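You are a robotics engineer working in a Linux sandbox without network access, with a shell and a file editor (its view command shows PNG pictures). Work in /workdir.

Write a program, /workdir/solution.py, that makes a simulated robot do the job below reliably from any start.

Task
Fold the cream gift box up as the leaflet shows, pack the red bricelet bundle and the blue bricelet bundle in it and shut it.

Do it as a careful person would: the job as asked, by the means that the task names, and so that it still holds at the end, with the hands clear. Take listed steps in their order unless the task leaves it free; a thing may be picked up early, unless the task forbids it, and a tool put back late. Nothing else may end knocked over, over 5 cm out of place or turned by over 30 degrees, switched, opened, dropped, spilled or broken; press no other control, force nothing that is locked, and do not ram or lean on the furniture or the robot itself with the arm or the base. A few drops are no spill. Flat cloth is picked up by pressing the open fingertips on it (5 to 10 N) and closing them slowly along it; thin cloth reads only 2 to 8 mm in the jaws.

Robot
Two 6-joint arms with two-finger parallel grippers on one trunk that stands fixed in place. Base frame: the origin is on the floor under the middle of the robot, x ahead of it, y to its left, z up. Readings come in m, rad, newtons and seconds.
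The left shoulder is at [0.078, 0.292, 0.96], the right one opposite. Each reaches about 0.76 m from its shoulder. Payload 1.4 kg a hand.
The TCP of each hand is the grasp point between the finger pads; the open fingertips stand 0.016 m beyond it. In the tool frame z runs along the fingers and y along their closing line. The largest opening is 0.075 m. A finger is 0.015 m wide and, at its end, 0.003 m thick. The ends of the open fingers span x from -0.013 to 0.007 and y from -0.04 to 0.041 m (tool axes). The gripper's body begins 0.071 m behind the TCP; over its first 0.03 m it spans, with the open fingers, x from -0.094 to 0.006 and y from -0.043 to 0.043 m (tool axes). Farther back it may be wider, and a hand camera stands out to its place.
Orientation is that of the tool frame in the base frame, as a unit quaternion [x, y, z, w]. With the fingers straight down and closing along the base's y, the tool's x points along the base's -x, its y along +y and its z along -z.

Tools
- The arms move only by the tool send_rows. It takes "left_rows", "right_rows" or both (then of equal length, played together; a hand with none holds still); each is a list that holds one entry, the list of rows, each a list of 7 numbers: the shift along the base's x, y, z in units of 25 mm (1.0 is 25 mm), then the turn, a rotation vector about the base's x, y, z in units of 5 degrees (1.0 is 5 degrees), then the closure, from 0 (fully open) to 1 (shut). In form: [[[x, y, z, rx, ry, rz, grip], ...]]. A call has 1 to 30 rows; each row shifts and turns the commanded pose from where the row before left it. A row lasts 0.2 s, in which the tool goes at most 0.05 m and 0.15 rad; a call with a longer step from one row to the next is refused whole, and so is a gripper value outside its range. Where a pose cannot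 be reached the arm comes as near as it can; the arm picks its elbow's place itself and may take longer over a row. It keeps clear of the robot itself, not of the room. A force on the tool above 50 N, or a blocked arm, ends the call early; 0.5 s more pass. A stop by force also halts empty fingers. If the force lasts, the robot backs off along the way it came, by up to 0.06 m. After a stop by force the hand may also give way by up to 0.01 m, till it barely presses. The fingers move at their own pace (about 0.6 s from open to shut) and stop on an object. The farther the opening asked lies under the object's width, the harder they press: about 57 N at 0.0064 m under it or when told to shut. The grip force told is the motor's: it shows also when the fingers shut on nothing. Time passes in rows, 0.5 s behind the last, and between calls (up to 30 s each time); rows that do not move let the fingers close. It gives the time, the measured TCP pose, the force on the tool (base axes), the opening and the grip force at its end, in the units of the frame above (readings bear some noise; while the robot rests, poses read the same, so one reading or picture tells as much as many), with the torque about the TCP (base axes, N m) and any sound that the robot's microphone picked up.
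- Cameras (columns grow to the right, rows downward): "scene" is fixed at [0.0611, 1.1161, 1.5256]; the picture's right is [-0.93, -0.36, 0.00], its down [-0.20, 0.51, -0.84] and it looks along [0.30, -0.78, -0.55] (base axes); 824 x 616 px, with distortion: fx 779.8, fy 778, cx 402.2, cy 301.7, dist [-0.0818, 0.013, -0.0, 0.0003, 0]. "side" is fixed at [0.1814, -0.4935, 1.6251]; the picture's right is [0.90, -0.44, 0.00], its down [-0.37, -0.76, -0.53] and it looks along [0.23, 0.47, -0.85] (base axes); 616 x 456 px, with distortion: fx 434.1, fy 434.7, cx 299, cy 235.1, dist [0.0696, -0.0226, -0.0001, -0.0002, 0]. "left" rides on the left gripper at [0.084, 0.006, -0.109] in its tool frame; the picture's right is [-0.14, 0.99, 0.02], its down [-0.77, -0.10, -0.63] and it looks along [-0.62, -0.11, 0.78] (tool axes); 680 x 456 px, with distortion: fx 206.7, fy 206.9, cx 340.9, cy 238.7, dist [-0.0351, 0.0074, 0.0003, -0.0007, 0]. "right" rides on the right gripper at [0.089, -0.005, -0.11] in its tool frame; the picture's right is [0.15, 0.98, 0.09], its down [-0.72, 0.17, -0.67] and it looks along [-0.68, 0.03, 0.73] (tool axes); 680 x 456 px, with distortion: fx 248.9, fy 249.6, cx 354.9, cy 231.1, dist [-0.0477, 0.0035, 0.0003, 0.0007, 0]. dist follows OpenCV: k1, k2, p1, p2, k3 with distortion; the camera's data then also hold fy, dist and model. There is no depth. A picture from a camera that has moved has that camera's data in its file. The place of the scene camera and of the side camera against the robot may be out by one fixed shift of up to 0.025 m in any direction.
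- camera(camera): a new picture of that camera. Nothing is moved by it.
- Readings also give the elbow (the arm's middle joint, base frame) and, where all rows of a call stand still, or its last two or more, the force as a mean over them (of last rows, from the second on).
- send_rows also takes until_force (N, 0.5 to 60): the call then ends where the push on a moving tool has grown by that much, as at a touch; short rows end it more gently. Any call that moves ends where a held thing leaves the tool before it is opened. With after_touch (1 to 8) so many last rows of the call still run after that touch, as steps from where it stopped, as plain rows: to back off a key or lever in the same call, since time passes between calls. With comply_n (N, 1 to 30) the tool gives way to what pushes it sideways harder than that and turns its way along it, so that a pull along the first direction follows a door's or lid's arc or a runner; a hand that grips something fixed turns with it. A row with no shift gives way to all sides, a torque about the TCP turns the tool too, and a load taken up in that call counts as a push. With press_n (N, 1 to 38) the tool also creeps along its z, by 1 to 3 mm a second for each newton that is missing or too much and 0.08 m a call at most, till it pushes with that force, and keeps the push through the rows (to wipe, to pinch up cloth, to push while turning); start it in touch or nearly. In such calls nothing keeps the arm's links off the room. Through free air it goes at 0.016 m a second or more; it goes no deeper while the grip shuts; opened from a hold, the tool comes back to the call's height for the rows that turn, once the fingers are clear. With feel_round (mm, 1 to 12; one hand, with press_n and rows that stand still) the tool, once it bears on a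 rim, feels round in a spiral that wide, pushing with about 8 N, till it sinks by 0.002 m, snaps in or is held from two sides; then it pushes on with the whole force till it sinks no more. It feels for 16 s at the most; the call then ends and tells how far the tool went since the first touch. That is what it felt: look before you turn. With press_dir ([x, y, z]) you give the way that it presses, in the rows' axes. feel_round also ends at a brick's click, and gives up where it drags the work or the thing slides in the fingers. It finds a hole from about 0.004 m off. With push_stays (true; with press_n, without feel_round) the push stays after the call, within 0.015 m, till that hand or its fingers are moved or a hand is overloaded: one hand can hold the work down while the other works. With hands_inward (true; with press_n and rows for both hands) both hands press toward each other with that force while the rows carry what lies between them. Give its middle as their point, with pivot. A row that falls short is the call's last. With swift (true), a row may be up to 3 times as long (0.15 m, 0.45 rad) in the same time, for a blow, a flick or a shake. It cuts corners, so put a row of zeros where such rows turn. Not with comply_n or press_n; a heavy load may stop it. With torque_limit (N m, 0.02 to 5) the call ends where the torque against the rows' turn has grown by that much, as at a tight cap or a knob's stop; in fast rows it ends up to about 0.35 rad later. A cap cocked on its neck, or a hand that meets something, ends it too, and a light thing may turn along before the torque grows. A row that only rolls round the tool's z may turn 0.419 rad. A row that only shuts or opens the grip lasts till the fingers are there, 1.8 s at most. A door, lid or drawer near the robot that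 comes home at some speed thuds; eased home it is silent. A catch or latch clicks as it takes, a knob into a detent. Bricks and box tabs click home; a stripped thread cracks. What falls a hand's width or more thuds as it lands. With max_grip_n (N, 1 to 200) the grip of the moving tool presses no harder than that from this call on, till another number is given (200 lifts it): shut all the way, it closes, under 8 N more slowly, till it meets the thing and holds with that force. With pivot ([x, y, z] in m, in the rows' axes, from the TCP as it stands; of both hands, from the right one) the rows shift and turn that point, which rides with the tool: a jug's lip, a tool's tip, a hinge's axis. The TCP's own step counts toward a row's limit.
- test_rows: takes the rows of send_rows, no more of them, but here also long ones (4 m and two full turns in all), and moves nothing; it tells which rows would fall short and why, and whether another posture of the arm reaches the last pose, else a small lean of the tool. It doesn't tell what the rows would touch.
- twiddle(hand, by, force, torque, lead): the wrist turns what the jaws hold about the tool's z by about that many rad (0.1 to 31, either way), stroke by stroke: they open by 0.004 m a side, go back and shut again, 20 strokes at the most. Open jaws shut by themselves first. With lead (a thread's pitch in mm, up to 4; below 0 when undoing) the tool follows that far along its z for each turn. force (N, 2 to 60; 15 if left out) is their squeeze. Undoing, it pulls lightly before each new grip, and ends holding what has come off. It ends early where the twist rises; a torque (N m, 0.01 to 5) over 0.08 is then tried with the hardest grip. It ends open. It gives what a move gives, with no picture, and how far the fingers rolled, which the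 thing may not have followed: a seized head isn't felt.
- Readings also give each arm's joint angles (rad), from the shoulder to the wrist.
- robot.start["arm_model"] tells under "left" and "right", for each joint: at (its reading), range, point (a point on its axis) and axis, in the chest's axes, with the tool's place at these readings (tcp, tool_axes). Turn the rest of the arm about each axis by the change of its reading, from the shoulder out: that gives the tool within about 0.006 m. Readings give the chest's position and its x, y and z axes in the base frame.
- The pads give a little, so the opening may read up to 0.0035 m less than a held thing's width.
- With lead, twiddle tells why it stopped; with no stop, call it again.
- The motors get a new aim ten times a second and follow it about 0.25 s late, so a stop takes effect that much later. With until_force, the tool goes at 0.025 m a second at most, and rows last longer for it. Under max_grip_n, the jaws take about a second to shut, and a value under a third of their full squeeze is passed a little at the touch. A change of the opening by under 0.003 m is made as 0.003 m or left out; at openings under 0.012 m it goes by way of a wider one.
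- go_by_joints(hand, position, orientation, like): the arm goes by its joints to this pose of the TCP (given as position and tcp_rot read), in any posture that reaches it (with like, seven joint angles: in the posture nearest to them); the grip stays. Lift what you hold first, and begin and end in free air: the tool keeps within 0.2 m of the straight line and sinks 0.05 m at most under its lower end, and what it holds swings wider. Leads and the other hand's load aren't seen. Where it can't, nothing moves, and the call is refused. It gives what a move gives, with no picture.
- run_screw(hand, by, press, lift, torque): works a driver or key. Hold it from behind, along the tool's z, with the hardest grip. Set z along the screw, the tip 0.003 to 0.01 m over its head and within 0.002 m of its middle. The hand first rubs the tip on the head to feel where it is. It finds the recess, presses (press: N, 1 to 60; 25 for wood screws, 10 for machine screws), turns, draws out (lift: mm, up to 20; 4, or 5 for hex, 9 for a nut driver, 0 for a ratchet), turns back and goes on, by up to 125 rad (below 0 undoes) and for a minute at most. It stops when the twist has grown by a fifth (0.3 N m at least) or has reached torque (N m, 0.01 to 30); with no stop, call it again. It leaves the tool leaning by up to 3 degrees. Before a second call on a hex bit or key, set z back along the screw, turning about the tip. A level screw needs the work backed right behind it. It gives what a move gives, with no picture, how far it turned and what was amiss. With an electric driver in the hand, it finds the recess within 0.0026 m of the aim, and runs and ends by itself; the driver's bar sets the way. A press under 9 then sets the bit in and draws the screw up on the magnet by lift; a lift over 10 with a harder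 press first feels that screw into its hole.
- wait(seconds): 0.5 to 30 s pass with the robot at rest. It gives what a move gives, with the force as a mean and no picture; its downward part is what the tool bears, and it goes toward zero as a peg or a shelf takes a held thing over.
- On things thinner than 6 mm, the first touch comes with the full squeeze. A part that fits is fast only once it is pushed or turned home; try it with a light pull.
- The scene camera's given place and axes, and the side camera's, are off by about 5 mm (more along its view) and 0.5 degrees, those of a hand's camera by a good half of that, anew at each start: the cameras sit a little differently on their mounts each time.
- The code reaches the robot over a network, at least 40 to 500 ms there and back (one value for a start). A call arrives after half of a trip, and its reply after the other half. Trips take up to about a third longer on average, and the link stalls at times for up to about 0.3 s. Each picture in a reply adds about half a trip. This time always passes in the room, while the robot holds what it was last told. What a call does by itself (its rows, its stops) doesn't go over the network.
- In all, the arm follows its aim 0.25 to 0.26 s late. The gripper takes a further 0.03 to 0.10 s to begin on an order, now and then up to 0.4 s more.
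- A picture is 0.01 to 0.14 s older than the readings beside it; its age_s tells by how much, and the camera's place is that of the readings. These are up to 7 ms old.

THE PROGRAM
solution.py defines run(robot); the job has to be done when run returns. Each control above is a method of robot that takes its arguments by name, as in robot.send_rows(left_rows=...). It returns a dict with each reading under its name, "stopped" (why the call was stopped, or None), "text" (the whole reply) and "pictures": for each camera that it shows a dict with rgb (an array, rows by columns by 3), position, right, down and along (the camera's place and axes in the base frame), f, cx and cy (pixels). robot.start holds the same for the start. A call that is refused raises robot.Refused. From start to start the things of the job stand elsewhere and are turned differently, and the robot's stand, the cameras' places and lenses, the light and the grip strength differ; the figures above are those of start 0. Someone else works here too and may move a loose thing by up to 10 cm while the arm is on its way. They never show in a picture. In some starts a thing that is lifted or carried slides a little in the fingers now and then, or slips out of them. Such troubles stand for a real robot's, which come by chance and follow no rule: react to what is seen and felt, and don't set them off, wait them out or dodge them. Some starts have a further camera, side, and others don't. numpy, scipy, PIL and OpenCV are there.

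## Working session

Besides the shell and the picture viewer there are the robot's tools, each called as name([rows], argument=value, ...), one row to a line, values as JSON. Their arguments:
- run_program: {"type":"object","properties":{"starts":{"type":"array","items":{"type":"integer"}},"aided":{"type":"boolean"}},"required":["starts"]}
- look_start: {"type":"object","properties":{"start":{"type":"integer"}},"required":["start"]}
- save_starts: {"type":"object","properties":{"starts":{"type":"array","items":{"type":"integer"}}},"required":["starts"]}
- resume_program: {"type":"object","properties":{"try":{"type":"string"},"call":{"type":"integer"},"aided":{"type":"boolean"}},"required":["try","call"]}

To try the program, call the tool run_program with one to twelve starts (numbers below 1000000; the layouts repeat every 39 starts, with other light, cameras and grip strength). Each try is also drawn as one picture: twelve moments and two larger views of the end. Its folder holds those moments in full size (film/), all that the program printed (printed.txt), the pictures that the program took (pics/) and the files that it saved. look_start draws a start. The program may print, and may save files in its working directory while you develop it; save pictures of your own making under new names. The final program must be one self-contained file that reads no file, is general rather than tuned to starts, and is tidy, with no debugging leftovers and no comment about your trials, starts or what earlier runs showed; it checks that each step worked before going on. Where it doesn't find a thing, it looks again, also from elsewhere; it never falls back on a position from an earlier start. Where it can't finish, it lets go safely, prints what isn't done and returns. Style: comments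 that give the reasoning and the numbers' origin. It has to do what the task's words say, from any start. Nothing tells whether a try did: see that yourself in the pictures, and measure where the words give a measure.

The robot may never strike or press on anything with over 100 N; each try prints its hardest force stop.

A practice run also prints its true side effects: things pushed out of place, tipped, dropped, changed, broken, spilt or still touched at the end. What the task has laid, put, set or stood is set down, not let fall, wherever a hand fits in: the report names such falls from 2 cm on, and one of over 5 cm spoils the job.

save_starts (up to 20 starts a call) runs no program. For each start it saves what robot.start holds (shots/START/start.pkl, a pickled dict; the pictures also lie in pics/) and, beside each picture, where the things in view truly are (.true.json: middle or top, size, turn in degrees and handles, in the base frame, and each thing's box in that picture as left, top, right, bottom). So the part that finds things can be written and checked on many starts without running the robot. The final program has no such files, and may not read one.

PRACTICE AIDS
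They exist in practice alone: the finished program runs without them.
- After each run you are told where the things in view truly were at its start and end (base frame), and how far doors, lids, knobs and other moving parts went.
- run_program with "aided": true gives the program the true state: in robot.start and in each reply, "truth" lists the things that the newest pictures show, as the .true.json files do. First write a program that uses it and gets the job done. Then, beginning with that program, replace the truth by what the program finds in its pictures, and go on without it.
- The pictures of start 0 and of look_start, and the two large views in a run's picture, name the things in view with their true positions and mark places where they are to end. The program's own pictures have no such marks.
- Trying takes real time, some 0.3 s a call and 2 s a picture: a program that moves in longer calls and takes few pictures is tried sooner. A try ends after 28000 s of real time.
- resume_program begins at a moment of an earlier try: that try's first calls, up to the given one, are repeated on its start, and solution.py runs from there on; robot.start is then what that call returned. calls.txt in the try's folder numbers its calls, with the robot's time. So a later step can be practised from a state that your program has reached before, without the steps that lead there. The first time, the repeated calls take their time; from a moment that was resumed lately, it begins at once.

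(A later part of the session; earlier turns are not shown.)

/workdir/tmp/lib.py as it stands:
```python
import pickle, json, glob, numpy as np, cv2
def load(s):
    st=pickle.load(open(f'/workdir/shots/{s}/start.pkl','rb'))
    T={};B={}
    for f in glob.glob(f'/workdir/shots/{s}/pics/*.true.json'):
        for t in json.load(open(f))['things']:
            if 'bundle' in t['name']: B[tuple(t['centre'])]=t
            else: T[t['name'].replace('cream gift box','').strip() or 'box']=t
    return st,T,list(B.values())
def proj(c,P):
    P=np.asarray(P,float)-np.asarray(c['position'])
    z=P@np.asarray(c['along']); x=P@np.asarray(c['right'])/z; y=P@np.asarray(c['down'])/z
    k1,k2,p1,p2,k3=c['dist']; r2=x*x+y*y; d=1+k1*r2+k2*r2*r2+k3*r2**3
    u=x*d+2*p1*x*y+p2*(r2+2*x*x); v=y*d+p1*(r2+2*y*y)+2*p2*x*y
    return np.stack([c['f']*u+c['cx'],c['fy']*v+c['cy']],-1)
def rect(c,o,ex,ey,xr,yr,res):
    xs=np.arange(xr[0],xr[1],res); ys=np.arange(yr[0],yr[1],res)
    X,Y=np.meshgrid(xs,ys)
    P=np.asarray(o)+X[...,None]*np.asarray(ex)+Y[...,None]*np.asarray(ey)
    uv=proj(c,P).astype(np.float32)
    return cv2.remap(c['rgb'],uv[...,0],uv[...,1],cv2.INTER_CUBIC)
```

```bash
cd /workdir && cat src/g_fold.py
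```

```text
# --------------------------------------------------------------------------------------
# The folds. All places and directions here are in the frame of the box.
# --------------------------------------------------------------------------------------

X, Y = AHEAD, LEFT
SPRING_BACK = 0.58        # let go, a crease keeps this much of the angle at which it was held
END = {TRAY: -Y, LID: Y}  # each hand leans toward its own end, away from the other hand


def at(x, y, z=0.0):
    return np.array([x, y, z])


def holding(role, lean=41, inward=8):
    """The gripper's body, which stands out opposite the camera, turns away from the other hand."""
    return stance(-END[role] * 0.3 - X, END[role] * lean - X * inward)


def astride(lean):
    """The jaws open along y, and the wrist leans along y by this angle."""
    return tipped(Y * lean) @ stance(-X, -X * 6)


def scooping(out, side, lean):
    """The flat pad of the outer finger faces a panel's edge, undercutting it by 8 degrees.

    The pad's lower corner goes first, so that the finger cannot ride up over the edge.
    """
    return from_rotvec(np.radians(0.3 * lean) * np.cross(out, side)) @ tipped(out * 8) @ stance(side, side * lean)


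class Crease(NamedTuple):
    """A crease seen along its line; angles count from the flat panel upward."""
    hinge: np.ndarray
    out: np.ndarray

    def ray(self, angle):
        return self.out * cos(angle) + UP * sin(angle)

    def at(self, radius, angle):
        return self.hinge + radius * self.ray(angle)

    def radius(self, point):
        return np.hypot((point - self.hinge) @ UP, (point - self.hinge) @ self.out)

    def angle(self, point):
        return 90 - heading([(point - self.hinge) @ UP, (point - self.hinge) @ self.out])


class PanelJob(NamedTuple):
    """A panel that lies flat on the table, and how the hands stand to fold it."""
    name: object
    role: int              # the hand that folds it
    crease: Crease
    height: float          # from the crease to the panel's edge
    axes: np.ndarray
    held: np.ndarray       # where the other hand holds the blank down
    holding: np.ndarray
    ears: tuple = ()       # those that hang on it; they end bent back by some 42 degrees


class Folds:
    """The hands' moves for each fold.

    A fresh crease gives at about 0.25 N m, which is 5 N at a wall's edge, and is soft after
    that. As it springs back, a wall that is to stand upright has to be bent to 155 degrees or
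    more, and held there for two seconds. Each move leaves the folds that it expects in the
    model of the box, for the next look to check.
    """

    def __init__(self, bench):
        self.rig, self.box, self.hands = bench.rig, bench.box, bench.hands
        self.width, self.depth, self.height = self.box.pattern.size
        self.lid_start = self.depth / 2 + self.height
        self.lid_length = self.depth - 0.01
        self.lid_end = self.lid_start + self.lid_length
        self.flap = self.height - 0.009
        self.front = Crease(at(-0.008, -self.depth / 2, CARD / 2), -Y)
        self.back = Crease(at(-0.008, self.depth / 2), Y)
        self.lid_hinge = Crease(self.back.at(self.height, 90), Y)
        self.rim = at(-0.008, (RIM - self.depth) / 2, self.height)
        self.felt = dict.fromkeys(self.box.folds, 0)  # how often each crease was felt to go all the way
        self.slips = 0                                # how often a finger has lost a panel's edge

    def together(self, ways, **options):
        self.rig.move({own.hand: map(own.to_base, way) for own, way in ways.items()}, **options)

    def approach(self, goals):
        """Bring the hands over all walls to these waypoints."""
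        self.rig.deploy({own.hand: own.to_base(goal._replace(over=goal.over or HIGH))
                         for own, goal in goals.items()})

    @staticmethod
    def above(place, axes):
        """The shut fingers, ready to press on a place."""
        return To(place + UP * 0.015, axes, 0.0, finger=NONE)

    @staticmethod
    def hold(hand, place, force):
        hand.move(To(place - UP * 0.002), To(push=-UP * force), speed=0.03)

    def withdraw(self):
        """Take the push off gently where the tips have got to, and go straight up."""
        self.together({hand: [To(hand.tip, push=NONE, rows=7),
                              To(level(hand.tip) + UP * max(HIGH, hand.tip[2]))] for hand in self.hands})

    @staticmethod
    def check_pinch(hand, thickness=CARD):
        """The pads give by a millimetre or so; card that is held askew reads thicker."""
        if not 0.25 * thickness < hand.hand.opening < thickness + 0.003:
            raise Setback(f"the jaws closed to {hand.hand.opening * 1000:.1f} mm")

    @staticmethod
    def touch_down(worker, crease):
        """Set the finger on the table. Gives the crease at the table's height as it was felt."""
        worker.move(To(level(worker.aim) - UP * 0.004, rows=5), To(push=-UP * 4.5, rows=3))
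        return Crease(level(crease.hinge) + UP * worker.tip[2], crease.out)

    def scoop(self, job, force, goal):
        """Raise a panel that lies low: push on its edge toward the crease with this force, and rise."""
        worker, holder = self.hands[job.role], self.hands[1 - job.role]
        crease, height = self.touch_down(worker, job.crease), job.height
        out, held, start = crease.out, -UP * 26, level(worker.aim) + UP * 0.008
        # A push that misses the holding finger would spin the blank round it.
        toward = level(holder.aim - worker.tip)
        aside = toward / -(toward @ out) + out
        # With less than 4 N on the table, the joints' friction may float the finger over the edge.
        self.together({worker: [To(crease.at(height - 0.002, 0), push=(aside - out) * 3 - UP * 4.5, rows=8),
                                To(push=(aside - out) * 8 - UP * 4, rows=9)],
                       holder: [To(rows=8), To(push=held - (aside - out) * 4, rows=9)]})
        # The push grows with the crease's load. The edge is lost if the blank gives way, so the
        # holding finger answers all of it but the 4 N that the table's friction takes.
        angle, lift, push = 0.0, -2.0, 8.0
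        for _ in range(24):
            if angle < goal:
                push = min(push + (force - 8) / 5, force)
                self.together({worker: [To(crease.at(height - 0.002, angle + 5), rows=2,
                                           push=crease.ray(angle + 90) * lift + (aside - crease.ray(angle)) * push)],
                               holder: [To(push=held - (aside - out) * (push - 4), rows=2)]})
                before, angle = angle, crease.angle(worker.tip)
                lift += 0.8 if angle - before < 4 else 0.0
        NOTE("scoop", crease.radius(worker.tip) / height, crease.angle(worker.tip), before, lift)
        if not goal <= angle < 75 or not 0.55 < crease.radius(worker.tip) / height < 1.15:
            self.together({worker: [To(start + UP * HIGH, push=NONE, rows=8)], holder: [To(push=held, rows=2)]})
            self.slips += 1
            raise Setback("the finger has lost the panel's edge")
        self.together({worker: [To(worker.tip, push=NONE, rows=8), To(level(start) + UP * worker.tip[2]), To(start)],
                       holder: [To(push=held, rows=8)]})

    @staticmethod
    def crank(worker, crease, radius, goal, stride, steady=None):
        """Push a panel round to an angle, always square to where the finger has got to.

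        A further push is either `steady`, or drags the finger along the panel to its radius.
        """
        force, angle = 3.0, crease.angle(worker.tip)
        for _ in range(20):
            if angle >= goal:
                return
            drag = crease.ray(angle) * np.clip(500 * (radius - crease.radius(worker.tip)), -4, 4)
            worker.move(To(crease.at(radius, angle + stride), rows=3,
                           push=crease.ray(angle + 100) * force + (drag if steady is None else steady)))
            before, angle = angle, crease.angle(worker.tip)
            if angle - before < 0.4 * stride:
                force = min(force + 1.5, 14)

    def fold_over(self, job, goal, moment=0.0):
        """Bend a panel till the finger is at `goal`, then press it on down with this moment."""
        worker, holder = self.hands[job.role], self.hands[1 - job.role]
        crease, height = job.crease, job.height
        # The outer finger goes before the panel's edge, while the inner one spans the panel.
        self.approach({worker: To(crease.at(height + 0.011, 0) + UP * 0.012, job.axes, height + 0.01, finger=crease.out),
                       holder: self.above(job.held, job.holding)})
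        self.hold(holder, job.held, 26)
        raised = 40 if self.felt[job.name] else self.box.folds[job.name]
        if raised < 12:
            # At first only the very tip meets the edge, and holds half of its push sideways: enough
            # to leave the edge 3 mm off the table. There it meets the flat pad, which cannot slip.
            # Pads that have slipped need a harder push; with the hardest, the blank itself may.
            self.scoop(job, (16, 19, 22)[self.slips % 3], 27)
            self.scoop(job, 11, 42)
        worker.move(To(jaws=height + 0.02))
        crease = self.touch_down(worker, crease)
        # The edge now stands off the table and meets the pad 16 mm up; it rolls on the pad
        # till the fingertip lies against the panel.
        radius, lower, first = height - 0.014, 0.016 * crease.ray(82), np.clip(raised, 20, 40)
        self.together({worker: [To(crease.at(height, first) - lower + crease.out * 0.017, push=NONE, rows=3),
                                To(crease.at(height, first) - lower, push=-crease.out * 6, rows=6)]
                       + [To(crease.at(height, angle) - lower, rows=1,
                             jaws=np.interp(angle, [first, 70], [height + 0.02, 0.04]),
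                             push=crease.ray(angle + 90) * 4 - crease.ray(angle) * 6 * cos(angle))
                          for angle in span(first + 2, 82, 5)],
                       holder: [To(rows=3), To(push=crease.out * 4 - UP * 26, rows=6)]})
        self.crank(worker, crease, radius, goal, 15 if moment else 8)
        lever = crease.radius(worker.tip)
        if moment:
            force = moment * (1 + 0.2 * self.felt[job.name]) / min(lever, radius)
            worker.move(To(crease.at(radius, 164), push=crease.ray(254) * min(force, 30)))
        worker.move(To(rows=12))
        NOTE("pressed", crease.angle(worker.tip), lever / height)
        # With the panel under it, the finger stays at least 10 degrees over the floor.
        if goal <= crease.angle(worker.tip) < min(goal + 45, 175) and lever < 1.2 * height:
            self.felt[job.name] += 1
            self.box.folds.update({job.name: SPRING_BACK * crease.angle(worker.tip), **dict.fromkeys(job.ears, -42)})
        self.together({worker: [To(worker.tip, push=NONE)]
                       + [To(crease.at(radius, angle)) for angle in span(goal - 10, 70, 25)]
                       + [To(crease.at(height + 0.015, 75))],
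                       holder: [To(push=-UP * 14, rows=5)]}, speed=0.05)
        self.withdraw()

    def side_job(self, name, role, hinge, height, held):
        """The hands stand one behind the other, so their wrists lean apart and away from each other."""
        side = name[1]
        return PanelJob(name, role, Crease(hinge, side * X), height, scooping(side * X, END[role], 24),
                        held, holding(1 - role, inward=8 if side == FAR else -4))

    def wall_job(self, side):
        job = self.side_job(("wall", side), TRAY, at(side * self.width / 2, -0.012), self.height,
                            at(-side * (self.width / 2 - 0.035), 0.02))
        return job._replace(ears=(("front ear", side), ("back ear", side)))

    def wing_job(self, side):
        return self.side_job(("wing", side), LID, at(side * (self.width / 2 - 0.0044), self.lid_end - 0.06),
                             self.height - 0.0085, at(-side * (self.width / 2 - 0.04), self.lid_end - 0.085))

    def flap_job(self):
        return PanelJob("flap", LID, Crease(at(0, self.lid_end), Y), self.flap, scooping(Y, -X, 8),
                        at(0, self.lid_start + 0.06), astride(-28))

    def ear_pose(self, side, end, angle, radius=None):
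        """Tip and axes that pinch an ear from above when it is turned in by this angle."""
        along = end * Y * cos(angle) - side * X * sin(angle)
        corner = at(side * self.width / 2, end * (self.depth / 2 - CARD), self.height - 0.0195)
        # At a far ear the fingers' wider side faces the corner, where it would jam.
        return corner + along * (radius or (0.047 if side == FAR else 0.04)), stance(side * along)

    def ear_holder(self):
        return at(0, self.lid_start + 0.08), holding(LID, 26)

    def ear(self, side, end):
        worker, holder = self.hands
        name = "back ear" if end > 0 else "front ear", side
        now = self.box.folds[name]
        # The wrist cannot turn as far back as the ear may stand, so the wide jaws gather it in
        # from anywhere between -48 and 25 degrees.
        first, middle = (10, -29) if now < 20 else (now, now)
        around, axes = self.ear_pose(side, end, middle, 0.033)[0], self.ear_pose(side, end, first)[1]
        self.approach({worker: To(around + UP * 0.04, axes, 0.07 if now < 20 else 0.045, finger=NONE),
                       holder: self.above(*self.ear_holder())})
        self.hold(holder, self.ear_holder()[0], 18)
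        worker.move(To(around), To(*self.ear_pose(side, end, first, 0.033), 0.025, rows=5),
                    To(*self.ear_pose(side, end, first), rows=2), To(jaws=0.0, rows=3), speed=0.06)
        self.check_pinch(worker)
        worker.move(*(To(*self.ear_pose(side, end, angle), twist=0.07 * side * end, rows=1)
                      for angle in span(first, 165, 7)), To(rows=10))
        NOTE("twist")
        self.check_pinch(worker)
        self.felt[name] += 1
        self.box.folds[name] = SPRING_BACK * 160
        worker.move(*(To(*self.ear_pose(side, end, angle), twist=0.0, rows=1) for angle in span(165, 98, 7)),
                    To(jaws=0.02, rows=3))
        self.withdraw()

    def front_grips(self):
        """Where the lid's hand lifts the near wall, and where it then holds the floor.

        That is 56 mm clear of the back ears, unless the other hand needs the room.
        """
        return ((at(-self.width / 2, 0.01, self.height - 0.02), stance(Y, Y * 15)),
                (at(0, max(self.depth / 2 - 0.056, 0.114 - self.depth / 2)), stance(Y, Y * 37)))

    def bend_front(self):
        """Raise front and inner wall as one, and bend the inner wall over the ears.

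        This long panel would buckle if it were scooped, so the box is tilted to get under it.
        """
        worker, holder = self.hands
        front, length = self.front, 2 * self.height + 0.005
        (wall, pinching), floor = self.front_grips()
        self.approach({holder: To(wall + UP * 0.04, pinching, 0.045, finger=NONE),
                       worker: To(front.at(length + 0.025, 0) + UP * 0.008, astride(-45), 0.034, finger=-Y)})
        holder.move(To(wall), To(jaws=0.0, rows=4), To(wall + UP * 0.02, tipped(Y * 3) @ pinching, rows=4),
                    speed=0.06)
        NOTE("tilt", holder.hand.opening * 1000)
        worker.move(To(front.at(length - 0.016, 0) + UP * 0.005), speed=0.05)
        holder.move(To(wall + UP * 0.008), To(jaws=0.03, rows=4), To(wall + UP * 0.055), speed=0.06)
        self.approach({holder: self.above(*floor)})
        self.hold(holder, floor[0], 22)
        worker.move(*(To(front.at(length - 0.02, angle), astride(np.interp(angle, [30, 88], [-45, -5])),
                         push=front.ray(angle + 90) * 3, rows=1) for angle in span(8, 88, 4)))
        NOTE("up")
        top = Crease(front.at(self.height, 90), -Y)
        self.crank(worker, top, 0.036, 188, 15, Y * 3)
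        worker.move(To(rows=8))
        NOTE("over")
        self.felt["rim"] += top.angle(worker.tip) > 165
        worker.move(To(worker.tip, push=NONE),
                    *(To(top.at(0.034, angle) - Y * 0.0002 * (200 - angle)) for angle in span(200, 100, 20)),
                    To(top.at(0.058, 20)))
        self.box.folds.update(front=SPRING_BACK * 88, rim=SPRING_BACK * 88)
        self.withdraw()

    def align_with_front(self, hand):
        """Jaws that have shut on the doubled front wall have drawn it exactly between them."""
        self.check_pinch(hand, RIM + CARD)
        self.box.centre = self.box.to_base(Y * (hand.tip - self.rim)[1])

    def press_rim(self, hand, force):
        """The rim is narrow: the finger is set firmly on it before the push makes it skid outward."""
        self.approach({hand: self.above(self.rim, astride(-35))})
        hand.move(To(self.rim + UP * 0.006), To(rows=1), speed=0.03)
        self.hold(hand, self.rim + level(self.rim - hand.tip) + at(0, 0.001, -0.003), force)

    def lock_front(self):
        """Take front and inner wall between the jaws, squeeze them together, press the tabs home."""
        worker, holder = self.hands
        front, radius = self.front, self.height - 0.011
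        floor = self.front_grips()[1]
        self.approach({holder: self.above(*floor),
                       worker: To(front.at(self.height + 0.01, 10), astride(-48), WIDE, over=0.11, finger=-Y)})
        self.hold(holder, floor[0], 22)
        # The outer finger raises the front wall while the inner one reaches over the inner wall.
        worker.move(*(To(front.at(radius, angle), push=front.ray(angle + 90) * min(3, angle / 25), rows=1)
                      for angle in span(12, 84, 6)))
        NOTE("up")
        # The inner fingertip has to pass over that wall's edge and come down on its face: a pad
        # that squeezed the edge would fold the rim up instead of the wall down.
        worker.move(To(front.at(radius, 88), astride(-62), push=Y * 3, rows=5), To(jaws=0.8 * self.height, rows=5),
                    To(rows=3), max_grip_n=20)
        NOTE("shut", worker.hand.opening * 1000)
        worker.move(To(axes=astride(-40), push=Y * 3 - UP * 2, rows=5), To(axes=astride(0), push=Y * 2 - UP * 4, rows=9))
        NOTE("over", worker.hand.opening * 1000)
        force = 3
        for height, jaws in ((0.55 * self.height, 0.7 * self.height), (0.017, 0.55 * self.height)):
            place = front.at(height, 90) - Y * CARD
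            worker.move(To(place, jaws=jaws, push=Y * 2 - UP * force, rows=5))
            while worker.tip[2] > height + 0.002 and force < 22:
                force += 3
                worker.move(To(push=Y * 2 - UP * force))
            NOTE("sink", force, worker.hand.opening * 1000)
            if worker.tip[2] > height + 0.007:
                raise Setback("the inner wall does not go down")
        # The tabs scrape over the floor; rocking the wall outward lifts them on to their slots.
        push = Y * 2 - UP * 3
        for rock in (5, 8, 11):
            worker.move(To(place, astride(0), 0.014, push, rows=6, finger=-Y), To(rows=2))
            NOTE("tuck", worker.hand.opening * 1000)
            if worker.hand.opening > 0.03:
                raise Setback("the inner wall does not come in")
            worker.move(To(level(self.rim) + UP * worker.tip[2], jaws=0.0, push=-UP * 4, rows=2, finger=NONE),
                        To(rows=4), To(axes=astride(-rock), push=NONE, rows=4), To(rows=2), max_grip_n=200)
            worker.move(To(axes=astride(2), rows=4))
            NOTE("rock", worker.hand.opening * 1000)
            if worker.hand.opening < RIM + CARD:
                break
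            worker.move(To(jaws=0.024, push=push, rows=5))
        else:
            raise Setback("the tabs stick on the floor")
        self.align_with_front(worker)
        # A light squeeze keeps the tabs over their slots, while the pad drags the inner wall down.
        worker.move(To(rows=5), max_grip_n=14)
        for force in (14, 22, 28, 33):
            if self.rig.clicks < 2 and worker.tip[2] > CARD:
                worker.move(To(level(worker.aim) + UP * worker.tip[2], push=-UP * force), To(rows=2))
                NOTE("slip", force)
        worker.move(To(level(worker.aim) + UP * worker.tip[2], push=-UP * 3, rows=6))
        worker.move(To(jaws=WIDE, push=NONE, rows=8), max_grip_n=200)
        NOTE("open")
        # Slippery pads only bring the tabs to their slots; a press on the rim does the rest.
        if self.rig.clicks < 2:
            self.press_rim(worker, 14)
            NOTE("rim")
        kept = 1 if self.rig.clicks >= 2 else SPRING_BACK
        self.box.folds.update(front=kept * 90, rim=kept * 80, inner=kept * 100)
        self.withdraw()

    def bend_back(self):
        """Raise the back wall by pulling the lid up by its flap, and lay it down again.

        The pull keeps the lid straight, so that it is the crease at the floor that gives. To
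        get a finger under the flap, the box is tilted by its front wall.
        """
        holder, worker = self.hands
        grip, edge = self.rim - UP * 0.03, at(self.rim[0], self.lid_end + self.flap)
        self.approach({holder: To(grip + UP * 0.05, astride(0), 0.045, over=0.1, finger=NONE),
                       worker: To(edge + at(0, 0.018, 0.008), astride(45), WIDE, finger=Y)})
        tilted = self.front.hinge + tipped(-Y * 7) @ (grip - self.front.hinge)
        holder.move(To(grip), To(jaws=0.0, rows=4), To(tilted, astride(-7), rows=4), speed=0.06)
        NOTE("tilt", holder.hand.opening * 1000)
        slid = Y * (holder.tip - tilted)[1]
        worker.move(To(edge + slid + at(0, -0.018, 0.006), push=-Y), speed=0.05)
        holder.move(To(grip + slid, astride(0), push=-UP * 10, rows=6))
        NOTE("under")
        self.box.centre, back = self.box.to_base(Y * (holder.tip - grip)[1]), self.back

        def flap(angle):
            return back.at(self.height + self.lid_length, angle) + back.ray(45) * (self.flap - 0.022)

        worker.move(To(flap(12), jaws=0.0, push=NONE, rows=6), To(rows=2))
        NOTE("pinch", worker.hand.opening * 1000)
        self.check_pinch(worker)
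        for first, last in ((14, 92), (90, 4)):
            angles, sense = span(first, last, 3), np.sign(last - first)
            self.together({
                worker: [To(flap(a), push=back.ray(a) * 4 + back.ray(a + 90) * sense, rows=1) for a in angles],
                holder: [To(push=-UP * 10 - Y * 3 * cos(a), rows=1) for a in angles]})
            NOTE("arc")
            self.check_pinch(worker)
            self.felt["back"] += back.angle(worker.tip) > 75
        self.box.folds.update(back=8, flap=18)
        worker.move(To(flap(1), push=-UP * 2, rows=2), To(rows=8), To(jaws=0.03, push=NONE, rows=4),
                    To(flap(1) + back.ray(45) * 0.05))
        holder.move(To(jaws=0.03, push=NONE, rows=5))
        self.withdraw()

    def lift_lid(self):
        """Lift the lid by the foot of its flap and let it down slowly.

        Its crease's friction then keeps it at some 12 degrees, so that a finger gets under it.
        """
        back, length = self.back, self.height + self.lid_length
        self.hands[LID].move(
            To(back.at(length, 3), push=-Y * 2.5),
            *(To(back.at(length, angle), push=back.ray(angle + 90) * 0.5 - back.ray(angle) * 2.5, rows=1)
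              for angle in np.r_[span(5, 50, 2), span(50, 14, 2)]), speed=0.05)
        NOTE("lowered")
        self.hands[LID].move(To(back.at(length + 0.015, 13), push=NONE, rows=6), To(back.at(length + 0.03, 1)), speed=0.05)
        NOTE("left")

    def raise_lid(self):
        """Hold the box down by its rim, and swing back wall and lid up and over with a finger."""
        front_hand, back_hand = self.hands
        back, hinge, radius = self.back, self.lid_hinge, self.lid_length - 0.042
        grip, lying = self.rim - UP * 0.015, self.box.lid_angle < 45
        self.approach({back_hand: To(back.at(self.height + self.lid_length + 0.045, 2), astride(45), 0.0, finger=NONE)})
        if lying:
            self.approach({front_hand: To(grip + UP * 0.035, astride(0), 0.03, over=0.1, finger=NONE)})
            front_hand.move(To(grip), To(jaws=0.0, rows=4), To(rows=1), speed=0.06)
            self.align_with_front(front_hand)
            front_hand.move(To(jaws=0.03, rows=4))
        self.press_rim(front_hand, 10)
        NOTE("held", (front_hand.tip - self.rim) * 1000)
        if lying:
            self.lift_lid()
        back_hand.move(To(back.at(self.height + radius + 0.022, 2), push=-Y),
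                       *(To(back.at(self.height + radius + np.interp(angle, [0, 50], [0.02, 0]), angle),
                            push=back.ray(angle + 90), rows=1) for angle in span(2, 89, 3)))
        NOTE("up")
        back_hand.move(*(To(hinge.at(radius, angle), astride(np.interp(angle, [90, 135], [45, 55])),
                            push=hinge.ray(angle + 90) * 1.5, rows=1) for angle in span(93, 144, 3)))
        NOTE("lid")

    def tuck_flap(self):
        """Take the raised lid's corner between the fingers, and lead the flap in behind the front wall."""
        front_hand, back_hand = self.hands
        hinge = self.lid_hinge

        def on_flap(angle, outside, depth=0.5 * self.flap):
            return hinge.at(self.lid_length + outside, angle) + hinge.ray(angle + 90) * depth

        # One finger goes before the flap and the other on the lid, which frees the other hand
        # to back the box up.
        front_hand.move(To(front_hand.tip, push=NONE, rows=5), To(front_hand.tip + UP * 0.018),
                        To(self.rim + at(0, -0.05, 0.025)), To(on_flap(145, 0.08, -0.005), finger=-Y),
                        To(on_flap(145, 0.06, -0.005), astride(5), 1.3 * self.flap),
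                        To(on_flap(145, 0.035, 0.01)), To(on_flap(148, 0.035)))
        NOTE("straddle")
        stop = self.back.at(self.height - 0.018, 90) + Y * 0.005
        back_hand.move(To(back_hand.aim + hinge.ray(45) * 0.03, push=NONE),
                       To(stop + at(0, 0.03, 0.05), astride(25)), To(stop + Y * 0.025), To(stop, push=-Y * 2))
        front_hand.move(To(on_flap(149, 0.005), push=-hinge.ray(149)), speed=0.03)
        # The flap has to stand at about 107 degrees: at 95 it lands on the rim, and past 120 it
        # loses its spring. With the give of both arms, the finger then reads 13 mm under the lid.
        angle, force = 149.0, 1.0
        for _ in range(45):
            if front_hand.tip[2] > self.height + CARD + 0.008:
                self.together({front_hand: [To(on_flap(angle, -0.012), astride(154 - angle), rows=2,
                                               push=hinge.ray(angle + 90) - hinge.ray(angle) * force)],
                               back_hand: [To(push=-Y * max(2, 0.85 * force), rows=2)]})
                under = (on_flap(angle, 0) + Y * (back_hand.tip - stop)[1] - front_hand.tip) @ hinge.ray(angle)
                NOTE("bend", angle, force, under * 1000)
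                force = np.clip(force + np.clip(150 * (0.0135 - under), -0.6, 0.8), 0, 13)
                angle += 2 if under > 0.012 or force == 13 else 0
        NOTE("in")
        # The hand rolls upright, so that the inner finger takes the lid further down while the
        # outer one lets go of the flap. That one comes down on the rim when the lid is level.
        push = -UP * 4
        front_hand.move(To(push=push + Y * force, rows=2))
        front_hand.move(To(front_hand.aim - Y * 0.004, astride(-3), 1.3 * self.flap + 0.004, push + Y * 2, rows=6))
        NOTE("roll")
        self.together({front_hand: [To(self.rim + at(0, WIDE, CARD), astride(2), WIDE, push / 2, rows=6, finger=Y)],
                       back_hand: [To(push=NONE, rows=6), To(stop + Y * 0.03, rows=5)]})
        NOTE("free")

    def shut(self):
        """Swing the lid over, tuck its flap in and press it down; a lid that is nearly shut is only pressed."""
        front_hand, back_hand = self.hands
        if self.box.lid_angle < 163:
            self.raise_lid()
            self.tuck_flap()
        else:
            self.approach({front_hand: To(self.rim + at(0, WIDE, 0.04), astride(2), WIDE, over=0.12, finger=Y)})
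            front_hand.move(To(self.rim + at(0, WIDE, CARD)), speed=0.03)
        # Nothing stops the lid from sinking into the box, so it is pressed no harder than needed.
        for force in span(3, 12, 1):
            if front_hand.tip[2] > self.height + CARD / 2:
                front_hand.move(To(push=-UP * force))
        front_hand.move(To(rows=10))
        NOTE("pressed")
        # Should the lid spring open, it slides past a finger that rises this high.
        self.approach({back_hand: To(at(0, self.lid_start + 0.09, 0.13), astride(10))})
        front_hand.move(To(front_hand.tip, push=NONE, rows=4), To(front_hand.tip + UP * (self.lid_length + 0.02)))
        NOTE("left")
        self.box.folds.update(back=90, lid=90, flap=90)
```

```bash
cd /workdir && cat dev/wrap.py dev/x2.py mk.sh; sed -n 1,90p src/d_see.py
```

```text
import pickle, traceback, sys, os, time as _time
class Spy:
    """dev: logs every call"""
    def __init__(s,robot): s.r=robot; s.start=robot.start; s.Refused=robot.Refused; s.log=[('start',{},s.slim(robot.start))]; s.n=0; s.T={}; s.fresh=set(); s.note(robot.start)
    def slim(s,r): return {**r,'pictures':{k:{a:b for a,b in v.items() if a!='rgb'} for k,v in (r.get('pictures') or {}).items()}}
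    def note(s,r):
        if r.get('truth'): s.fresh=set(); s.B=[]
        for t in r.get('truth',[]):
            if 'bundle' in t['name']: s.B.append(t); continue
            if 'cream gift box' not in t['name']: continue
            k=t['name'].replace('cream gift box','').strip() or 'box'; s.T[k]=t; s.fresh.add(k)
    def __getattr__(s,name):
        def call(**kw):
            r=getattr(s.r,name)(**kw); s.n+=1; s.log.append((name,kw,s.slim(r))); s.note(r)
            if 'short by' in r['text']: print('   !!',[l[:6]+l[60:] for l in r['text'].split('\n') if 'short by' in l])
            if r.get('heard'): print('   HEARD',s.n,r['heard'])
            return r
        return call
def run(robot):
    global SPY
    SPY=Spy(robot)
    try: main(SPY)
    except Exception: print(traceback.format_exc(limit=-4)[-900:])
    finally: pickle.dump(SPY.log,open('log.pkl','wb'))
def snapshot(J):
    b=J.box
    return dict(hands=[{k:tuple(v) if k=='sent' else v for k,v in vars(h).items() if k not in('rig','arm')} for h in J.rig.hands],fixed=J.rig.fixed_cameras,clicks=J.rig.clicks,size=b.pattern.size,box={k:getattr(b,k) for k in('centre','yaw','way','folds')},table=vars(J.table),bundles={k:tuple(v) for k,v in J.bundles.items()},g=J.g,clarity=J.clarity)
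def restore(J,d):
    for h,x in zip(J.rig.hands,d['hands']): vars(h).update(x); h.sent=Pose(*h.sent[:2],h.jaws)
    J.rig.fixed_cameras,J.rig.clicks,J.g=d['fixed'],d['clicks'],d['g']
    J.box=Box(Pattern(*d['size']),NONE,0); vars(J.box).update(d['box']); J.hands=[BoxHand(h,J.box) for h in J.rig.hands[::-J.box.way]]
    J.clarity=d.get('clarity',.35); J.table=Table.__new__(Table); vars(J.table).update(d['table']); J.bundles={k:Bundle(*v) for k,v in d['bundles'].items()}
import copy
USE_TRUTH=False; RESUME=None; LAST=99; TRIES=6
TR=open('trace.txt','w'); SEEN={}; LOOKS=[]; J=None
_print=print
def print(*a,**k):
    _print(*a,**k)
    if 'file' not in k: _print('  >>',*a,file=TR,flush=True)
def ints(v): return ','.join(str(int(round(x))) for x in np.ravel(v))
def tname(k):
    if isinstance(k,tuple): return ('left ' if k[1]*J.box.way<0 else 'right ')+{'wall':'side','wing':'lid wing'}.get(k[0],k[0])
    return {'front':'front wall','rim':'wall top','inner':'inner wall','back':'back wall','flap':'lid flap'}.get(k,k)
def short(k): return (('n' if k[1]<0 else 'f')+{'wall':'W','wing':'G','front ear':'FE','back ear':'BE'}[k[0]]) if isinstance(k,tuple) else k
def tfolds(): return {k:SPY.T[tname(k)]['now'] for k in J.box.folds if tname(k) in SPY.T}
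def mine(p): return J.g[0]+yawed(J.g[1])@(np.array(p)-J.g[2])
def tpose():
    b=SPY.T['box']; return mine([*b['centre'][:2],J.g[2][2]]),J.box.yaw+wrapped(b['yaw']+J.g[1]-J.box.yaw,180)
def NOTE(tag,*vals):
    t=f'#{SPY.n} {tag} '+' '.join(ints(v) if np.ndim(v) else v if isinstance(v,str) else f'{v:.3g}' for v in vals)
    if SPY.T and J.g:
        f={k:v for k,v in tfolds().items() if abs(v-SEEN.get(k,0))>2}; SEEN.update(f); c,y=tpose()
        t+=' | '+' '.join(f'{short(k)}={v:.0f}' for k,v in f.items())+f" | d{ints(J.box.from_base(c)[:2]*1000)},{y-J.box.yaw:.0f}"+(f" t{SPY.T['box']['tilt']}" if SPY.T['box']['tilt'] else '')
    if tag!='look': t+=' | '+' '.join(ints(h.tip*1000) for h in J.hands)
    print(t,file=TR,flush=True)
class DevJob(Job):
    def look(s,*creases):
        b=s.box; rec=dict(n=SPY.n,centre=b.centre,yaw=b.yaw,folds=dict(b.folds),creases=creases); q=0; V=None
        try: V=Job.look(s,*creases); q=s.clarity
        except Setback:
            if not(USE_TRUTH and SPY.T): raise
        finally:
            LOOKS.append(rec); ks=dict.fromkeys(k for c in creases for k in c)
            NOTE('look',f'q{q:.2f}',[*b.centre[:2]*1000,b.yaw],*[f'{short(k)}~{b.folds[k]:.0f}' for k in ks])
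            if SPY.T: rec.update(tf=tfolds(),tp=tpose())
        if USE_TRUTH and SPY.T:
            b.folds.update(tfolds()); c,y=tpose()
            if norm(c-b.centre)>.005 or abs(y-b.yaw)>2: b.centre,b.yaw=c,y
        return V
    def survey(s):
        if RESUME:
            robot=SPY; fs=[pickle.load(open(f'/workdir/runs/{RESUME}/{f}','rb')) for f in os.listdir(f'/workdir/runs/{RESUME}') if f.startswith('state')]
            d=min(fs,key=lambda d:abs(d['time']-robot.start['time'])); SPY.n=d['n']; s.first=d['index']; SPY.T={**d['T'],**SPY.T} if SPY.T else {}
            restore(s,d); return True
        s.first=0; s.g=None; Job.survey(s); b=s.box
        if SPY.T:
            t=SPY.T['box']; v=np.subtract(SPY.T['lid']['centre'],t['centre']); s.g=(b.centre.copy(),wrapped(b.yaw-heading(v)+90,180),np.array([*t['centre'][:2],t['foot_top_z'][0]]))
            NOTE('survey',b.pattern.size*1000,np.array(t['size'][:2])*1000,*[min(([*(mine(t['centre'])-x.centre)[:2]*1000,wrapped(t['yaw']+J.g[1]-heading(x.along),180)] for t in SPY.B),key=norm) for x in s.bundles.values()])
        return True
    def list_steps(s):
        S=Job.list_steps(s); F=S[0].act.func.__self__
        for x in S[:s.first]:
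            for c in x.creases[:1]: F.felt[list(c)[0]]=F.felt[list(c)[-1]]=1
        return [x._replace(done=lambda:True) if i<s.first else x for i,x in enumerate(S)]
    def do_step(s,P,i,again):
        if i>=LAST or again>=TRIES: raise SystemExit(f'STOP at {i}')
        if not again:
            pickle.dump(dict(snapshot(s),time=s.rig.reply['time'],n=SPY.n,index=i,T=SPY.T),open(f'state{i}.pkl','wb'))
            print(f'== {i} {P.steps[i].name} #{SPY.n}',file=TR)
        return Job.do_step(s,P,i,again)
def main(robot):
    global J
    J=DevJob(robot); J.g=None
    try: u=J.work(); J.stand_back(); SEEN.clear(); NOTE('end'); print('UNDONE',u[0]) if u else print('ALL DONE')
    except SystemExit as e: print(e)
    finally: pickle.dump(LOOKS,open('looks.pkl','wb'))
cat src/[a-y]_*.py dev/wrap.py dev/$1.py > solution.py && python3 tmp/lint.py
# --------------------------------------------------------------------------------------
# Pictures
# --------------------------------------------------------------------------------------

CELL = 0.004
# The part of the room that the arms reach, as a map with rows along x and columns along y.
MAP = np.stack(np.meshgrid(np.arange(0.04, 0.9, CELL), np.arange(-0.8, 0.8, CELL), [0.0],
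                           indexing="ij"), axis=-1)[:, :, 0]


def map_cells(points):
    """Rows and columns of the map for these points."""
    cells = np.rint((points[..., :2] - MAP[0, 0, :2]) / CELL).astype(int)
    return tuple(np.moveaxis(np.clip(cells, 0, np.array(MAP.shape[:2]) - 1), -1, 0))


def sample(image, pixels):
    """The image's values at these pixel positions; 0 outside it."""
    grid = pixels.reshape(len(pixels), -1, 2).astype(np.float32)
    values = cv2.remap(image, grid, None, cv2.INTER_LINEAR)
    return values.reshape(pixels.shape[:-1] + image.shape[2:])


class View:
    """A picture, freed of distortion, with the place of its camera."""

    def __init__(self, rig, name):
        self.name = name
        reply = rig.robot.camera(camera=name)
        rig.reply = {**rig.reply, **reply}
        picture = reply["pictures"][name]
        self.focus = np.array([picture["f"], picture.get("fy", picture["f"])])
        self.middle = np.array([picture["cx"], picture["cy"]])
        lens = np.vstack([np.c_[np.diag(self.focus), self.middle], UP])
        distortion = np.array(picture.get("dist", np.zeros(5)), float)
        rgb = np.ascontiguousarray(picture["rgb"], np.uint8)
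        self.rgb = cv2.undistort(rgb, lens, distortion)
        # On a log scale a step between two things is the same in any light.
        self.log = np.log(self.rgb + np.float32(12))
        self.origin = np.array(picture["position"], float)
        self.axes = Rotation.from_matrix(
            np.column_stack([picture[key] for key in ("right", "down", "along")])).as_matrix()
        self.hand = next((hand for hand in rig.hands if hand.name == name), None)
        if self.hand:
            tcp, axes = self.reading = self.hand.reading()
            self.on_tool = (self.origin - tcp) @ axes, axes.T @ self.axes
            self.place()
        elif name in rig.fixed_cameras:
            self.origin, self.axes = rig.fixed_cameras[name]
        self.clear = self.clear_of(np.vstack([hand.balls() for hand in rig.hands]))
        self.clear *= cv2.undistort(np.ones_like(self.clear), lens, distortion)

    def place(self):
        """Put a hand's camera where it truly was, by what is known of the arm's errors."""
        tcp, axes = self.hand.corrected(*self.reading)
        self.origin = tcp + axes @ (self.on_tool[0] + self.hand.mount[:3])
        self.axes = axes @ from_rotvec(self.hand.mount[3:]) @ self.on_tool[1]

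    def clear_of(self, balls):
        """1 for each pixel that looks past all the balls and the shoulder plate, else 0."""
        rows, columns = self.rgb.shape[:2]
        pixels = np.stack(np.meshgrid(np.arange(1.5, columns, 4), np.arange(1.5, rows, 4)), -1)
        offsets, radii = balls[:, :3] - self.origin, balls[:, 3]
        outside = norm(offsets) > radii + 0.025  # not the camera's own housing
        grazing = np.sqrt(norm(offsets[outside])**2 - radii[outside]**2)
        rays = self.rays(pixels)
        clear = np.all(rays @ offsets[outside].T < grazing, axis=-1)
        enter, leave = np.sort((SHOULDER_PLATE[:, None, None] - self.origin) / (rays + 1e-12), axis=0)
        clear &= np.maximum(enter.max(axis=-1), 0) > leave.min(axis=-1)
        return cv2.resize(clear.astype(np.float32), (columns, rows))

    def rays(self, pixels):
        slopes = (pixels - self.middle) / self.focus
        return unit(slopes @ self.axes[:, :2].T + self.axes[:, 2])

    def project(self, points):
        local = (points - self.origin) @ self.axes
        return local[..., :2] / np.maximum(local[..., 2:], 1e-3) * self.focus + self.middle

    def shows(self, pixels):
        return sample(self.clear, pixels) > 0.99

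    def from_above(self, height):
        """The picture laid on the map at this height, and the cells that it shows."""
        pixels = self.project(MAP + UP * height)
        return sample(self.log, pixels), self.shows(pixels)

    def crossings(self, points, directions):
        """Pixels of points on edges, and the unit steps in the picture across these edges."""
        pixels = self.project(points)
```

```bash
cd /workdir && ls -t tmp/*.py | head -30 | tr '\n' ' '; grep -l "looks.pkl" tmp/*.py | tr '\n' ' '; cat tmp/c20.py; ls runs | tail -30 | tr '\n' ' '; ls runs/101_start20 | tr '\n' ' '; ls runs/101_start20/pics | head -8; df -h . | tail -1
```

```text
tmp/mv.py tmp/sum.py tmp/bu.py tmp/t8.py tmp/pk.py tmp/ed.py tmp/c20.py tmp/bl3.py tmp/ea2.py tmp/ea.py tmp/bl2.py tmp/bl.py tmp/cl4.py tmp/cl3.py tmp/cl2.py tmp/cl.py tmp/bw.py tmp/tab.py tmp/a.py tmp/sc.py tmp/sv.py tmp/st.py tmp/p1.py tmp/jump.py tmp/t6.py tmp/t7.py tmp/lint.py tmp/lag.py tmp/looks.py tmp/t5.py tmp/looks.py tmp/p1.py exec(open('/workdir/tmp/off.py').read())
def NOTE(*a): pass
sb=sight_blank
def sight_blank(views,pattern,centre,yaw,resize=True):
    s,p=sb(views,pattern,centre,yaw,resize)
    print(len(views),(centre*1000).round(),yaw,(p.size*1000).round(),' '.join(f"{v.name[0]}{next((x.quality for x in s if x.view is v),0):.2f}" for v in views))
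    return s,p
R=Replay(sys.argv[1]); T={t['name']:t for t in R.start['truth']} if isinstance(R.start.get('truth'),list) else None
try: print(truthpose(T))
except Exception as e: print(e, type(R.start.get('truth')))
try: Job(R).survey()
except Exception as e: print(repr(e))
090_start4 090_start7 091_start7 092_start24 092_start3 092_start37 092_start7 093_start24 094_start14 094_start20 094_start27 094_start29 094_start34 094_start5 094_start6 094_start8 095_start14 096_start14 097_start14 098_start14 099_start14 100_start14 101_start11 101_start12 101_start13 101_start15 101_start20 101_start34 101_start6 101_start8 calls.txt film film.png log.pkl looks.pkl pics printed.txt solution.py state0.pkl state1.pkl state10.pkl state11.pkl state12.pkl state13.pkl state14.pkl state2.pkl state3.pkl state4.pkl state5.pkl state6.pkl state7.pkl state8.pkl state9.pkl trace.txt 000_left.json
000_left.png
000_right.json
000_right.png
000_scene.json
000_scene.png
000_side.json
000_side.png
/dev/vda        252G  5.9G   76G   8% /
```

```bash
cd /workdir && cat tmp/off.py tmp/looks.py tmp/sum.py; ls runs/101_start20/pics | grep png | tr '\n' ' ' | cut -c1-1500; sed -n 255,348p src/d_see.py
```

```text
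"""offline helpers"""
import sys,glob,time,pickle,json; sys.path.insert(0,'/workdir/tmp')
from lib import load
for f in sorted(glob.glob('/workdir/src/[a-y]_*.py')): exec(compile(open(f).read(),f,'exec'))
np.set_printoptions(precision=1,suppress=True,linewidth=200)
def truthpose(T):
    b=T['box']; c=np.array(b['centre'][:2]); k=next(k for k in('lid flap','lid','back wall','front wall') if k in T); v=(np.array(T[k]['centre'][:2])-c)*(-1 if k=='front wall' else 1)
    H=np.mean([2*np.linalg.norm(np.subtract(T[q]['centre'],T[q]['pivot'])) for q in('left side','right side','front wall','back wall') if q in T])
    return np.array([*c,b['foot_top_z'][0]]),np.degrees(np.arctan2(v[1],v[0]))-90,np.array([b['size'][0],b['size'][1],H])
class Still:
    def __init__(s,st): s.start=st
    def camera(s,camera): return s.start
class Replay:
    """plays back a logged run; motion calls just advance"""
    Refused=RuntimeError
    def __init__(s,run):
        s.dir=glob.glob(f'/workdir/runs/{run}')[0]; s.log=pickle.load(open(s.dir+'/log.pkl','rb')); s.start=s.log[0][2]; s.i=0
        s.cams=[i for i,e in enumerate(s.log) if e[0]=='camera']
        fs=sorted((f for f in glob.glob(s.dir+'/pics/*.png')),key=lambda f:int(f.split('/')[-1].split('_')[0])); s.files=dict(zip(s.cams,fs[-len(s.cams):]))
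    def send_rows(s,**k):
        if s.i+1<len(s.log) and s.log[s.i+1][0]!='camera': s.i+=1
        return s.log[s.i][2]
    def camera(s,camera):
        s.i=next(i for i in s.cams if i>s.i); r=dict(s.log[s.i][2]); r['pictures']={camera:dict(r['pictures'][camera],rgb=cv2.imread(s.files[s.i])[...,::-1])}; return r
exec(open('/workdir/tmp/off.py').read())
class Looks:
    """offline access to the looks of a run"""
    def __init__(s,run):
        s.R=Replay(run); s.recs=pickle.load(open(s.R.dir+'/looks.pkl','rb'))
        s.d=d=min((pickle.load(open(f,'rb')) for f in glob.glob(s.R.dir+'/state*.pkl')),key=lambda d:d['n']); s.n0=d['n'] if s.R.start['time']>1 else 0
        s.rig=Rig(s.R); s.rig.fixed_cameras=d['fixed']
        for h,x in zip(s.rig.hands,d['hands']): vars(h).update(x)
    def get(s,k,truth=True):
        r=s.recs[k]; s.R.i=next(i for i in s.R.cams if i>r['n']-s.n0)-1; s.rig.reply=s.R.log[s.R.i][2]; V=[View(s.rig,n) for n in('left','right',*s.rig.fixed_cameras)]
        b=Box(Pattern(*s.d['size']),NONE,0); b.way=s.d['box']['way']; b.centre,b.yaw,b.folds=r['centre'],r['yaw'],dict(r['folds'])
        if truth: b.centre,b.yaw=r['tp']; b.folds.update(r['tf'])
        return b,V,r
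def overlay(b,V,size=(480,360),dots=True):
    fr=b.frames(b.folds); P,_=b.edges(fr); out=[]
    for v in V:
        px=v.project(b.to_base(P)); ok=(v.shows(px)&b.in_sight(fr,P,b.from_base(v.origin)))[0]; px=px[0]
        lo,hi=np.maximum(px.min(0)-15,0),np.minimum(px.max(0)+15,v.rgb.shape[1::-1]); k=min(np.array(size)/(hi-lo))
        im=cv2.warpAffine(v.rgb,np.array([[k,0,-k*lo[0]],[0,k,-k*lo[1]]]),size,flags=cv2.INTER_CUBIC)
        if dots:
            for p in px[ok]: cv2.circle(im,tuple(np.rint((p-lo)*k).astype(int)),1,(255,0,0),-1)
        out.append(im)
    return out
def grid(ims,cols,f='/workdir/tmp/m.png'):
    ims=ims+[ims[0]*0]*(-len(ims)%cols); cv2.imwrite(f,np.vstack([np.hstack(ims[i:i+cols]) for i in range(0,len(ims),cols)])[...,::-1])
# compact summary of traces: python3 tmp/sum.py 080 [081..]
import sys,glob,re
for pat in sys.argv[1:]:
  for d in sorted(glob.glob(f'/workdir/runs/{pat}*')):
    out=[]
    for l in open(d+'/trace.txt'):
        l=l.rstrip(); p=[x.strip() for x in l.split('|')]; w=l.split()
        if l.startswith('=='): out.append(f'[{w[1]}{w[-1]}]')
        elif 'HEARD' in l: out.append('click' if 'click' in l else l.strip())
        elif '>>' in l and 'approached as far' in l: out.append('!!')
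        elif w[1:3]==['fix','step'] or w[1:2]==['close'] and len(w[2])<6 and ',' in w[2]: pass
        elif '>>' in l: out.append('!!'+(l.split(': ',1)[-1] if 'short by' not in l else l[l.find('[')+2:][:5]+l[l.find('('):].split(' m and')[0]).replace('not yet as it should be','NY').replace('a move ended early','').replace("the finger has lost the panel's edge",'LOST').replace('the arm would meet the','MEET').strip())
        elif l[:1]!='#': pass
        elif w[1]=='survey': out.append(p[0].split(' ',2)[2])
        elif w[1]=='scoop': out.append('s'+w[3].split('.')[0])
        elif w[1]=='look':
            t=dict(x.split('=') for x in p[1].split()) if len(p)>1 else {}
            e=[f"{k}{v}"+(f"/{t[k]}" if k in t else '') for k,v in (x.split('~') for x in w if '~' in x)]
            dd=[int(x) for x in p[2].split()[0][1:].split(',')] if len(p)>2 else [0]
            q=float(w[2][1:])
            out.append(' '.join(e+([p[2]] if max(map(abs,dd))>4 else [])+([w[2]] if q<.25 else [])) or '.')
        elif w[1] in('close','grip','rake','packed','slip','fix','rim'): out.append(w[1]+(w[2] if w[2]!='|' else ''))
    t=open(d+'/printed.txt').read()
    print(d.split('/')[-1],' '.join(out),t[t.find('Traceback'):] if 'Error' in t else '')
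000_left.png 000_right.png 000_scene.png 000_side.png 003_scene.png 004_side.png 006_left.png 009_left.png 011_left.png 014_left.png 016_left.png 020_right.png 023_right.png 025_right.png 028_right.png 030_right.png 035_left.png 037_left.png 040_left.png 042_left.png 045_left.png 047_left.png 050_left.png 053_left.png 055_left.png 059_right.png 062_right.png 064_right.png 067_right.png 069_right.png 072_right.png 074_right.png 077_right.png 079_right.png 084_left.png 087_right.png 101_left.png 102_right.png 103_scene.png 104_side.png 117_left.png 118_right.png 119_scene.png 120_side.png 172_left.png 173_right.png 174_scene.png 175_side.png 233_left.png 234_right.png 235_scene.png 236_side.png 249_left.png 250_right.png 251_scene.png 252_side.png 265_left.png 266_right.png 267_scene.png 268_side.png 282_left.png 283_right.png 284_scene.png 285_side.png 298_left.png 299_right.png 300_scene.png 301_side.png 325_left.png 326_right.png 327_scene.png 328_side.png 332_left.png 333_right.png 334_scene.png 335_side.png 356_left.png 357_right.png 358_scene.png 359_side.png 363_left.png 364_right.png 365_scene.png 366_side.png 394_left.png 395_right.png 396_scene.png 397_side.png 413_left.png 414_right.png 415_scene.png 416_side.png 432_left.png 433_right.png 434_scene.png 435_side.png 484_left.png 485_right.png 486_scene.png 487_side.png 498_left.png 499_right.png 500_scene.png 501_side.png 516_left.png 517_right.png 518_scene.png 519_side.png 533_left.png 534_right.png 535_scene.png 5
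    """
    # The task's figures: arms off by degrees and millimetres, cameras by 3 mm and 0.3 degrees.
    spread = [0.04] * 6 + [0.015] * 3 + [0.01] * 3 + [0.003] * 3 + [0.005] * 3
    spread = np.r_[0.05, 0.05, 0.05, 10, 0.1, spread, spread]
    # What this model of an arm cannot explain: 1.5 mm and 0.3 degrees.
    floor = np.diag([0.0015] * 3 + [0.005] * 3)**2
    weights = [np.linalg.cholesky(np.linalg.inv(s.covariance + floor)).T for s in sightings]

    def disagreements(values):
        for hand, own in zip(hands, values[5:].reshape(2, -1)):
            hand.flaws, hand.mount = own[:12], own[12:]
        rows = []
        for sighting in sightings:
            view = sighting.view
            view.place()
            place, turn = sighting.in_camera()
            rows.append(np.r_[view.origin + view.axes @ place * values[4] - values[:3],
                              to_rotvec(view.axes @ turn @ yawed(-values[3]))])
        return np.array(rows)

    values, _ = fit(lambda values: np.einsum("nij,nj->ni", weights, disagreements(values)).ravel(),
                    np.r_[centre, yaw, 1, np.zeros(36)], spread, 1.0, rounds=12)
    return values[:3], values[3], values[4], np.median(norm(disagreements(values)[:, :3]))


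class Tracker:
    """Fits the model of the partly folded box to the edges in a few pictures."""

    def __init__(self, box, views):
        self.box, self.views = box, views
        self.sharp = [view.edge_field(1.2) for view in views]
        self.soft = [view.edge_field(3.0) for view in views]

    def shift(self, reach, swing, step):
        """Move the model to the best place within `reach` and the best yaw within `swing`."""
        box = self.box
        frames = box.frames(box.folds)
        points, directions = box.edges(frames)
        seen = [box.in_sight(frames, points, box.from_base(view.origin)) for view in self.views]
        fields, every = (self.soft, 3) if step > 0.003 else (self.sharp, 1)
        # Turning about the middle of the edges, which lie up to 0.2 m from it.
        middle = level(points[0].mean(axis=0))
        places = box.to_base(middle) + np.array(list(product(*[span(-reach, reach, step)] * 2, [0])))
        yaws = box.yaw + span(-swing, swing, np.degrees(step / 0.2))
        scores = np.array([sum(
            view.edge_evidence(field, places[:, None] + (points[own][::every] - middle) @ axes.T,
                               directions[own][::every] @ axes.T)[0].sum(axis=1)
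            for view, field, own in zip(self.views, fields, seen)) for axes in box.axes_at(yaws)])
        yaw, place = np.unravel_index(scores.argmax(), scores.shape)
        box.yaw = yaws[yaw]
        box.centre = places[place] - box.axes @ middle

    def evidence(self, folds):
        """Summed evidence, and number of edge points in sight, for each set of folds."""
        box = self.box
        frames = box.frames({**box.folds, **folds})
        points, directions = box.edges(frames)
        moving = np.ptp(points, axis=0).max(axis=-1) > 0.004
        total = count = 0
        for view, field in zip(self.views, self.sharp):
            placed, along = box.to_base(points), directions @ box.axes.T
            evidence, shown = view.edge_evidence(field, placed, along)
            seen = shown & box.in_sight(frames, points, box.from_base(view.origin))
            # An edge in the picture that a resting panel accounts for says nothing of a moving one.
            resting = ~moving & seen.any(axis=0)
            ends = placed[0, resting, None] + along[0, resting, None] * [[-0.006], [0.006]]
            taken = cv2.polylines(np.zeros_like(view.clear), list(view.project(ends).round().astype(np.int32)),
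                                  False, 1, 4)
            seen &= ~moving | (sample(taken, view.project(placed)) < 0.5)
            total, count = total + (evidence * seen).sum(axis=1), count + seen.sum(axis=1)
        return total, count

    def bend(self, choices):
        """Set these creases to the best combination of the angles offered for them."""
        grids = np.meshgrid(*choices.values())
        folds = {name: grid.ravel() for name, grid in zip(choices, grids)}
        total, count = self.evidence(folds)
        # An edge that ought to show but does not counts against; a hidden one says nothing.
        # Where the pictures leave it open, the angles that are expected win.
        unexpected = sum((angles - self.box.folds[name])**2 for name, angles in folds.items())
        best = np.argmax(total - 0.12 * count + 2 * np.exp(-unexpected / 20**2))
        self.box.folds.update({name: angles[best] for name, angles in folds.items()})

    def follow(self, reach, swing, creases):
        """Fit place and creases from coarse to fine. Gives how clearly the pictures bear them out."""
        self.shift(reach, swing, 0.005)
        for step in (0.002, 0.0007):
            self.shift(3 * step, np.degrees(3 * step / 0.2), step)
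            for choices in creases:
                self.bend(choices)
        total, count = self.evidence({})
        return total[0] / max(count[0], 200)
```

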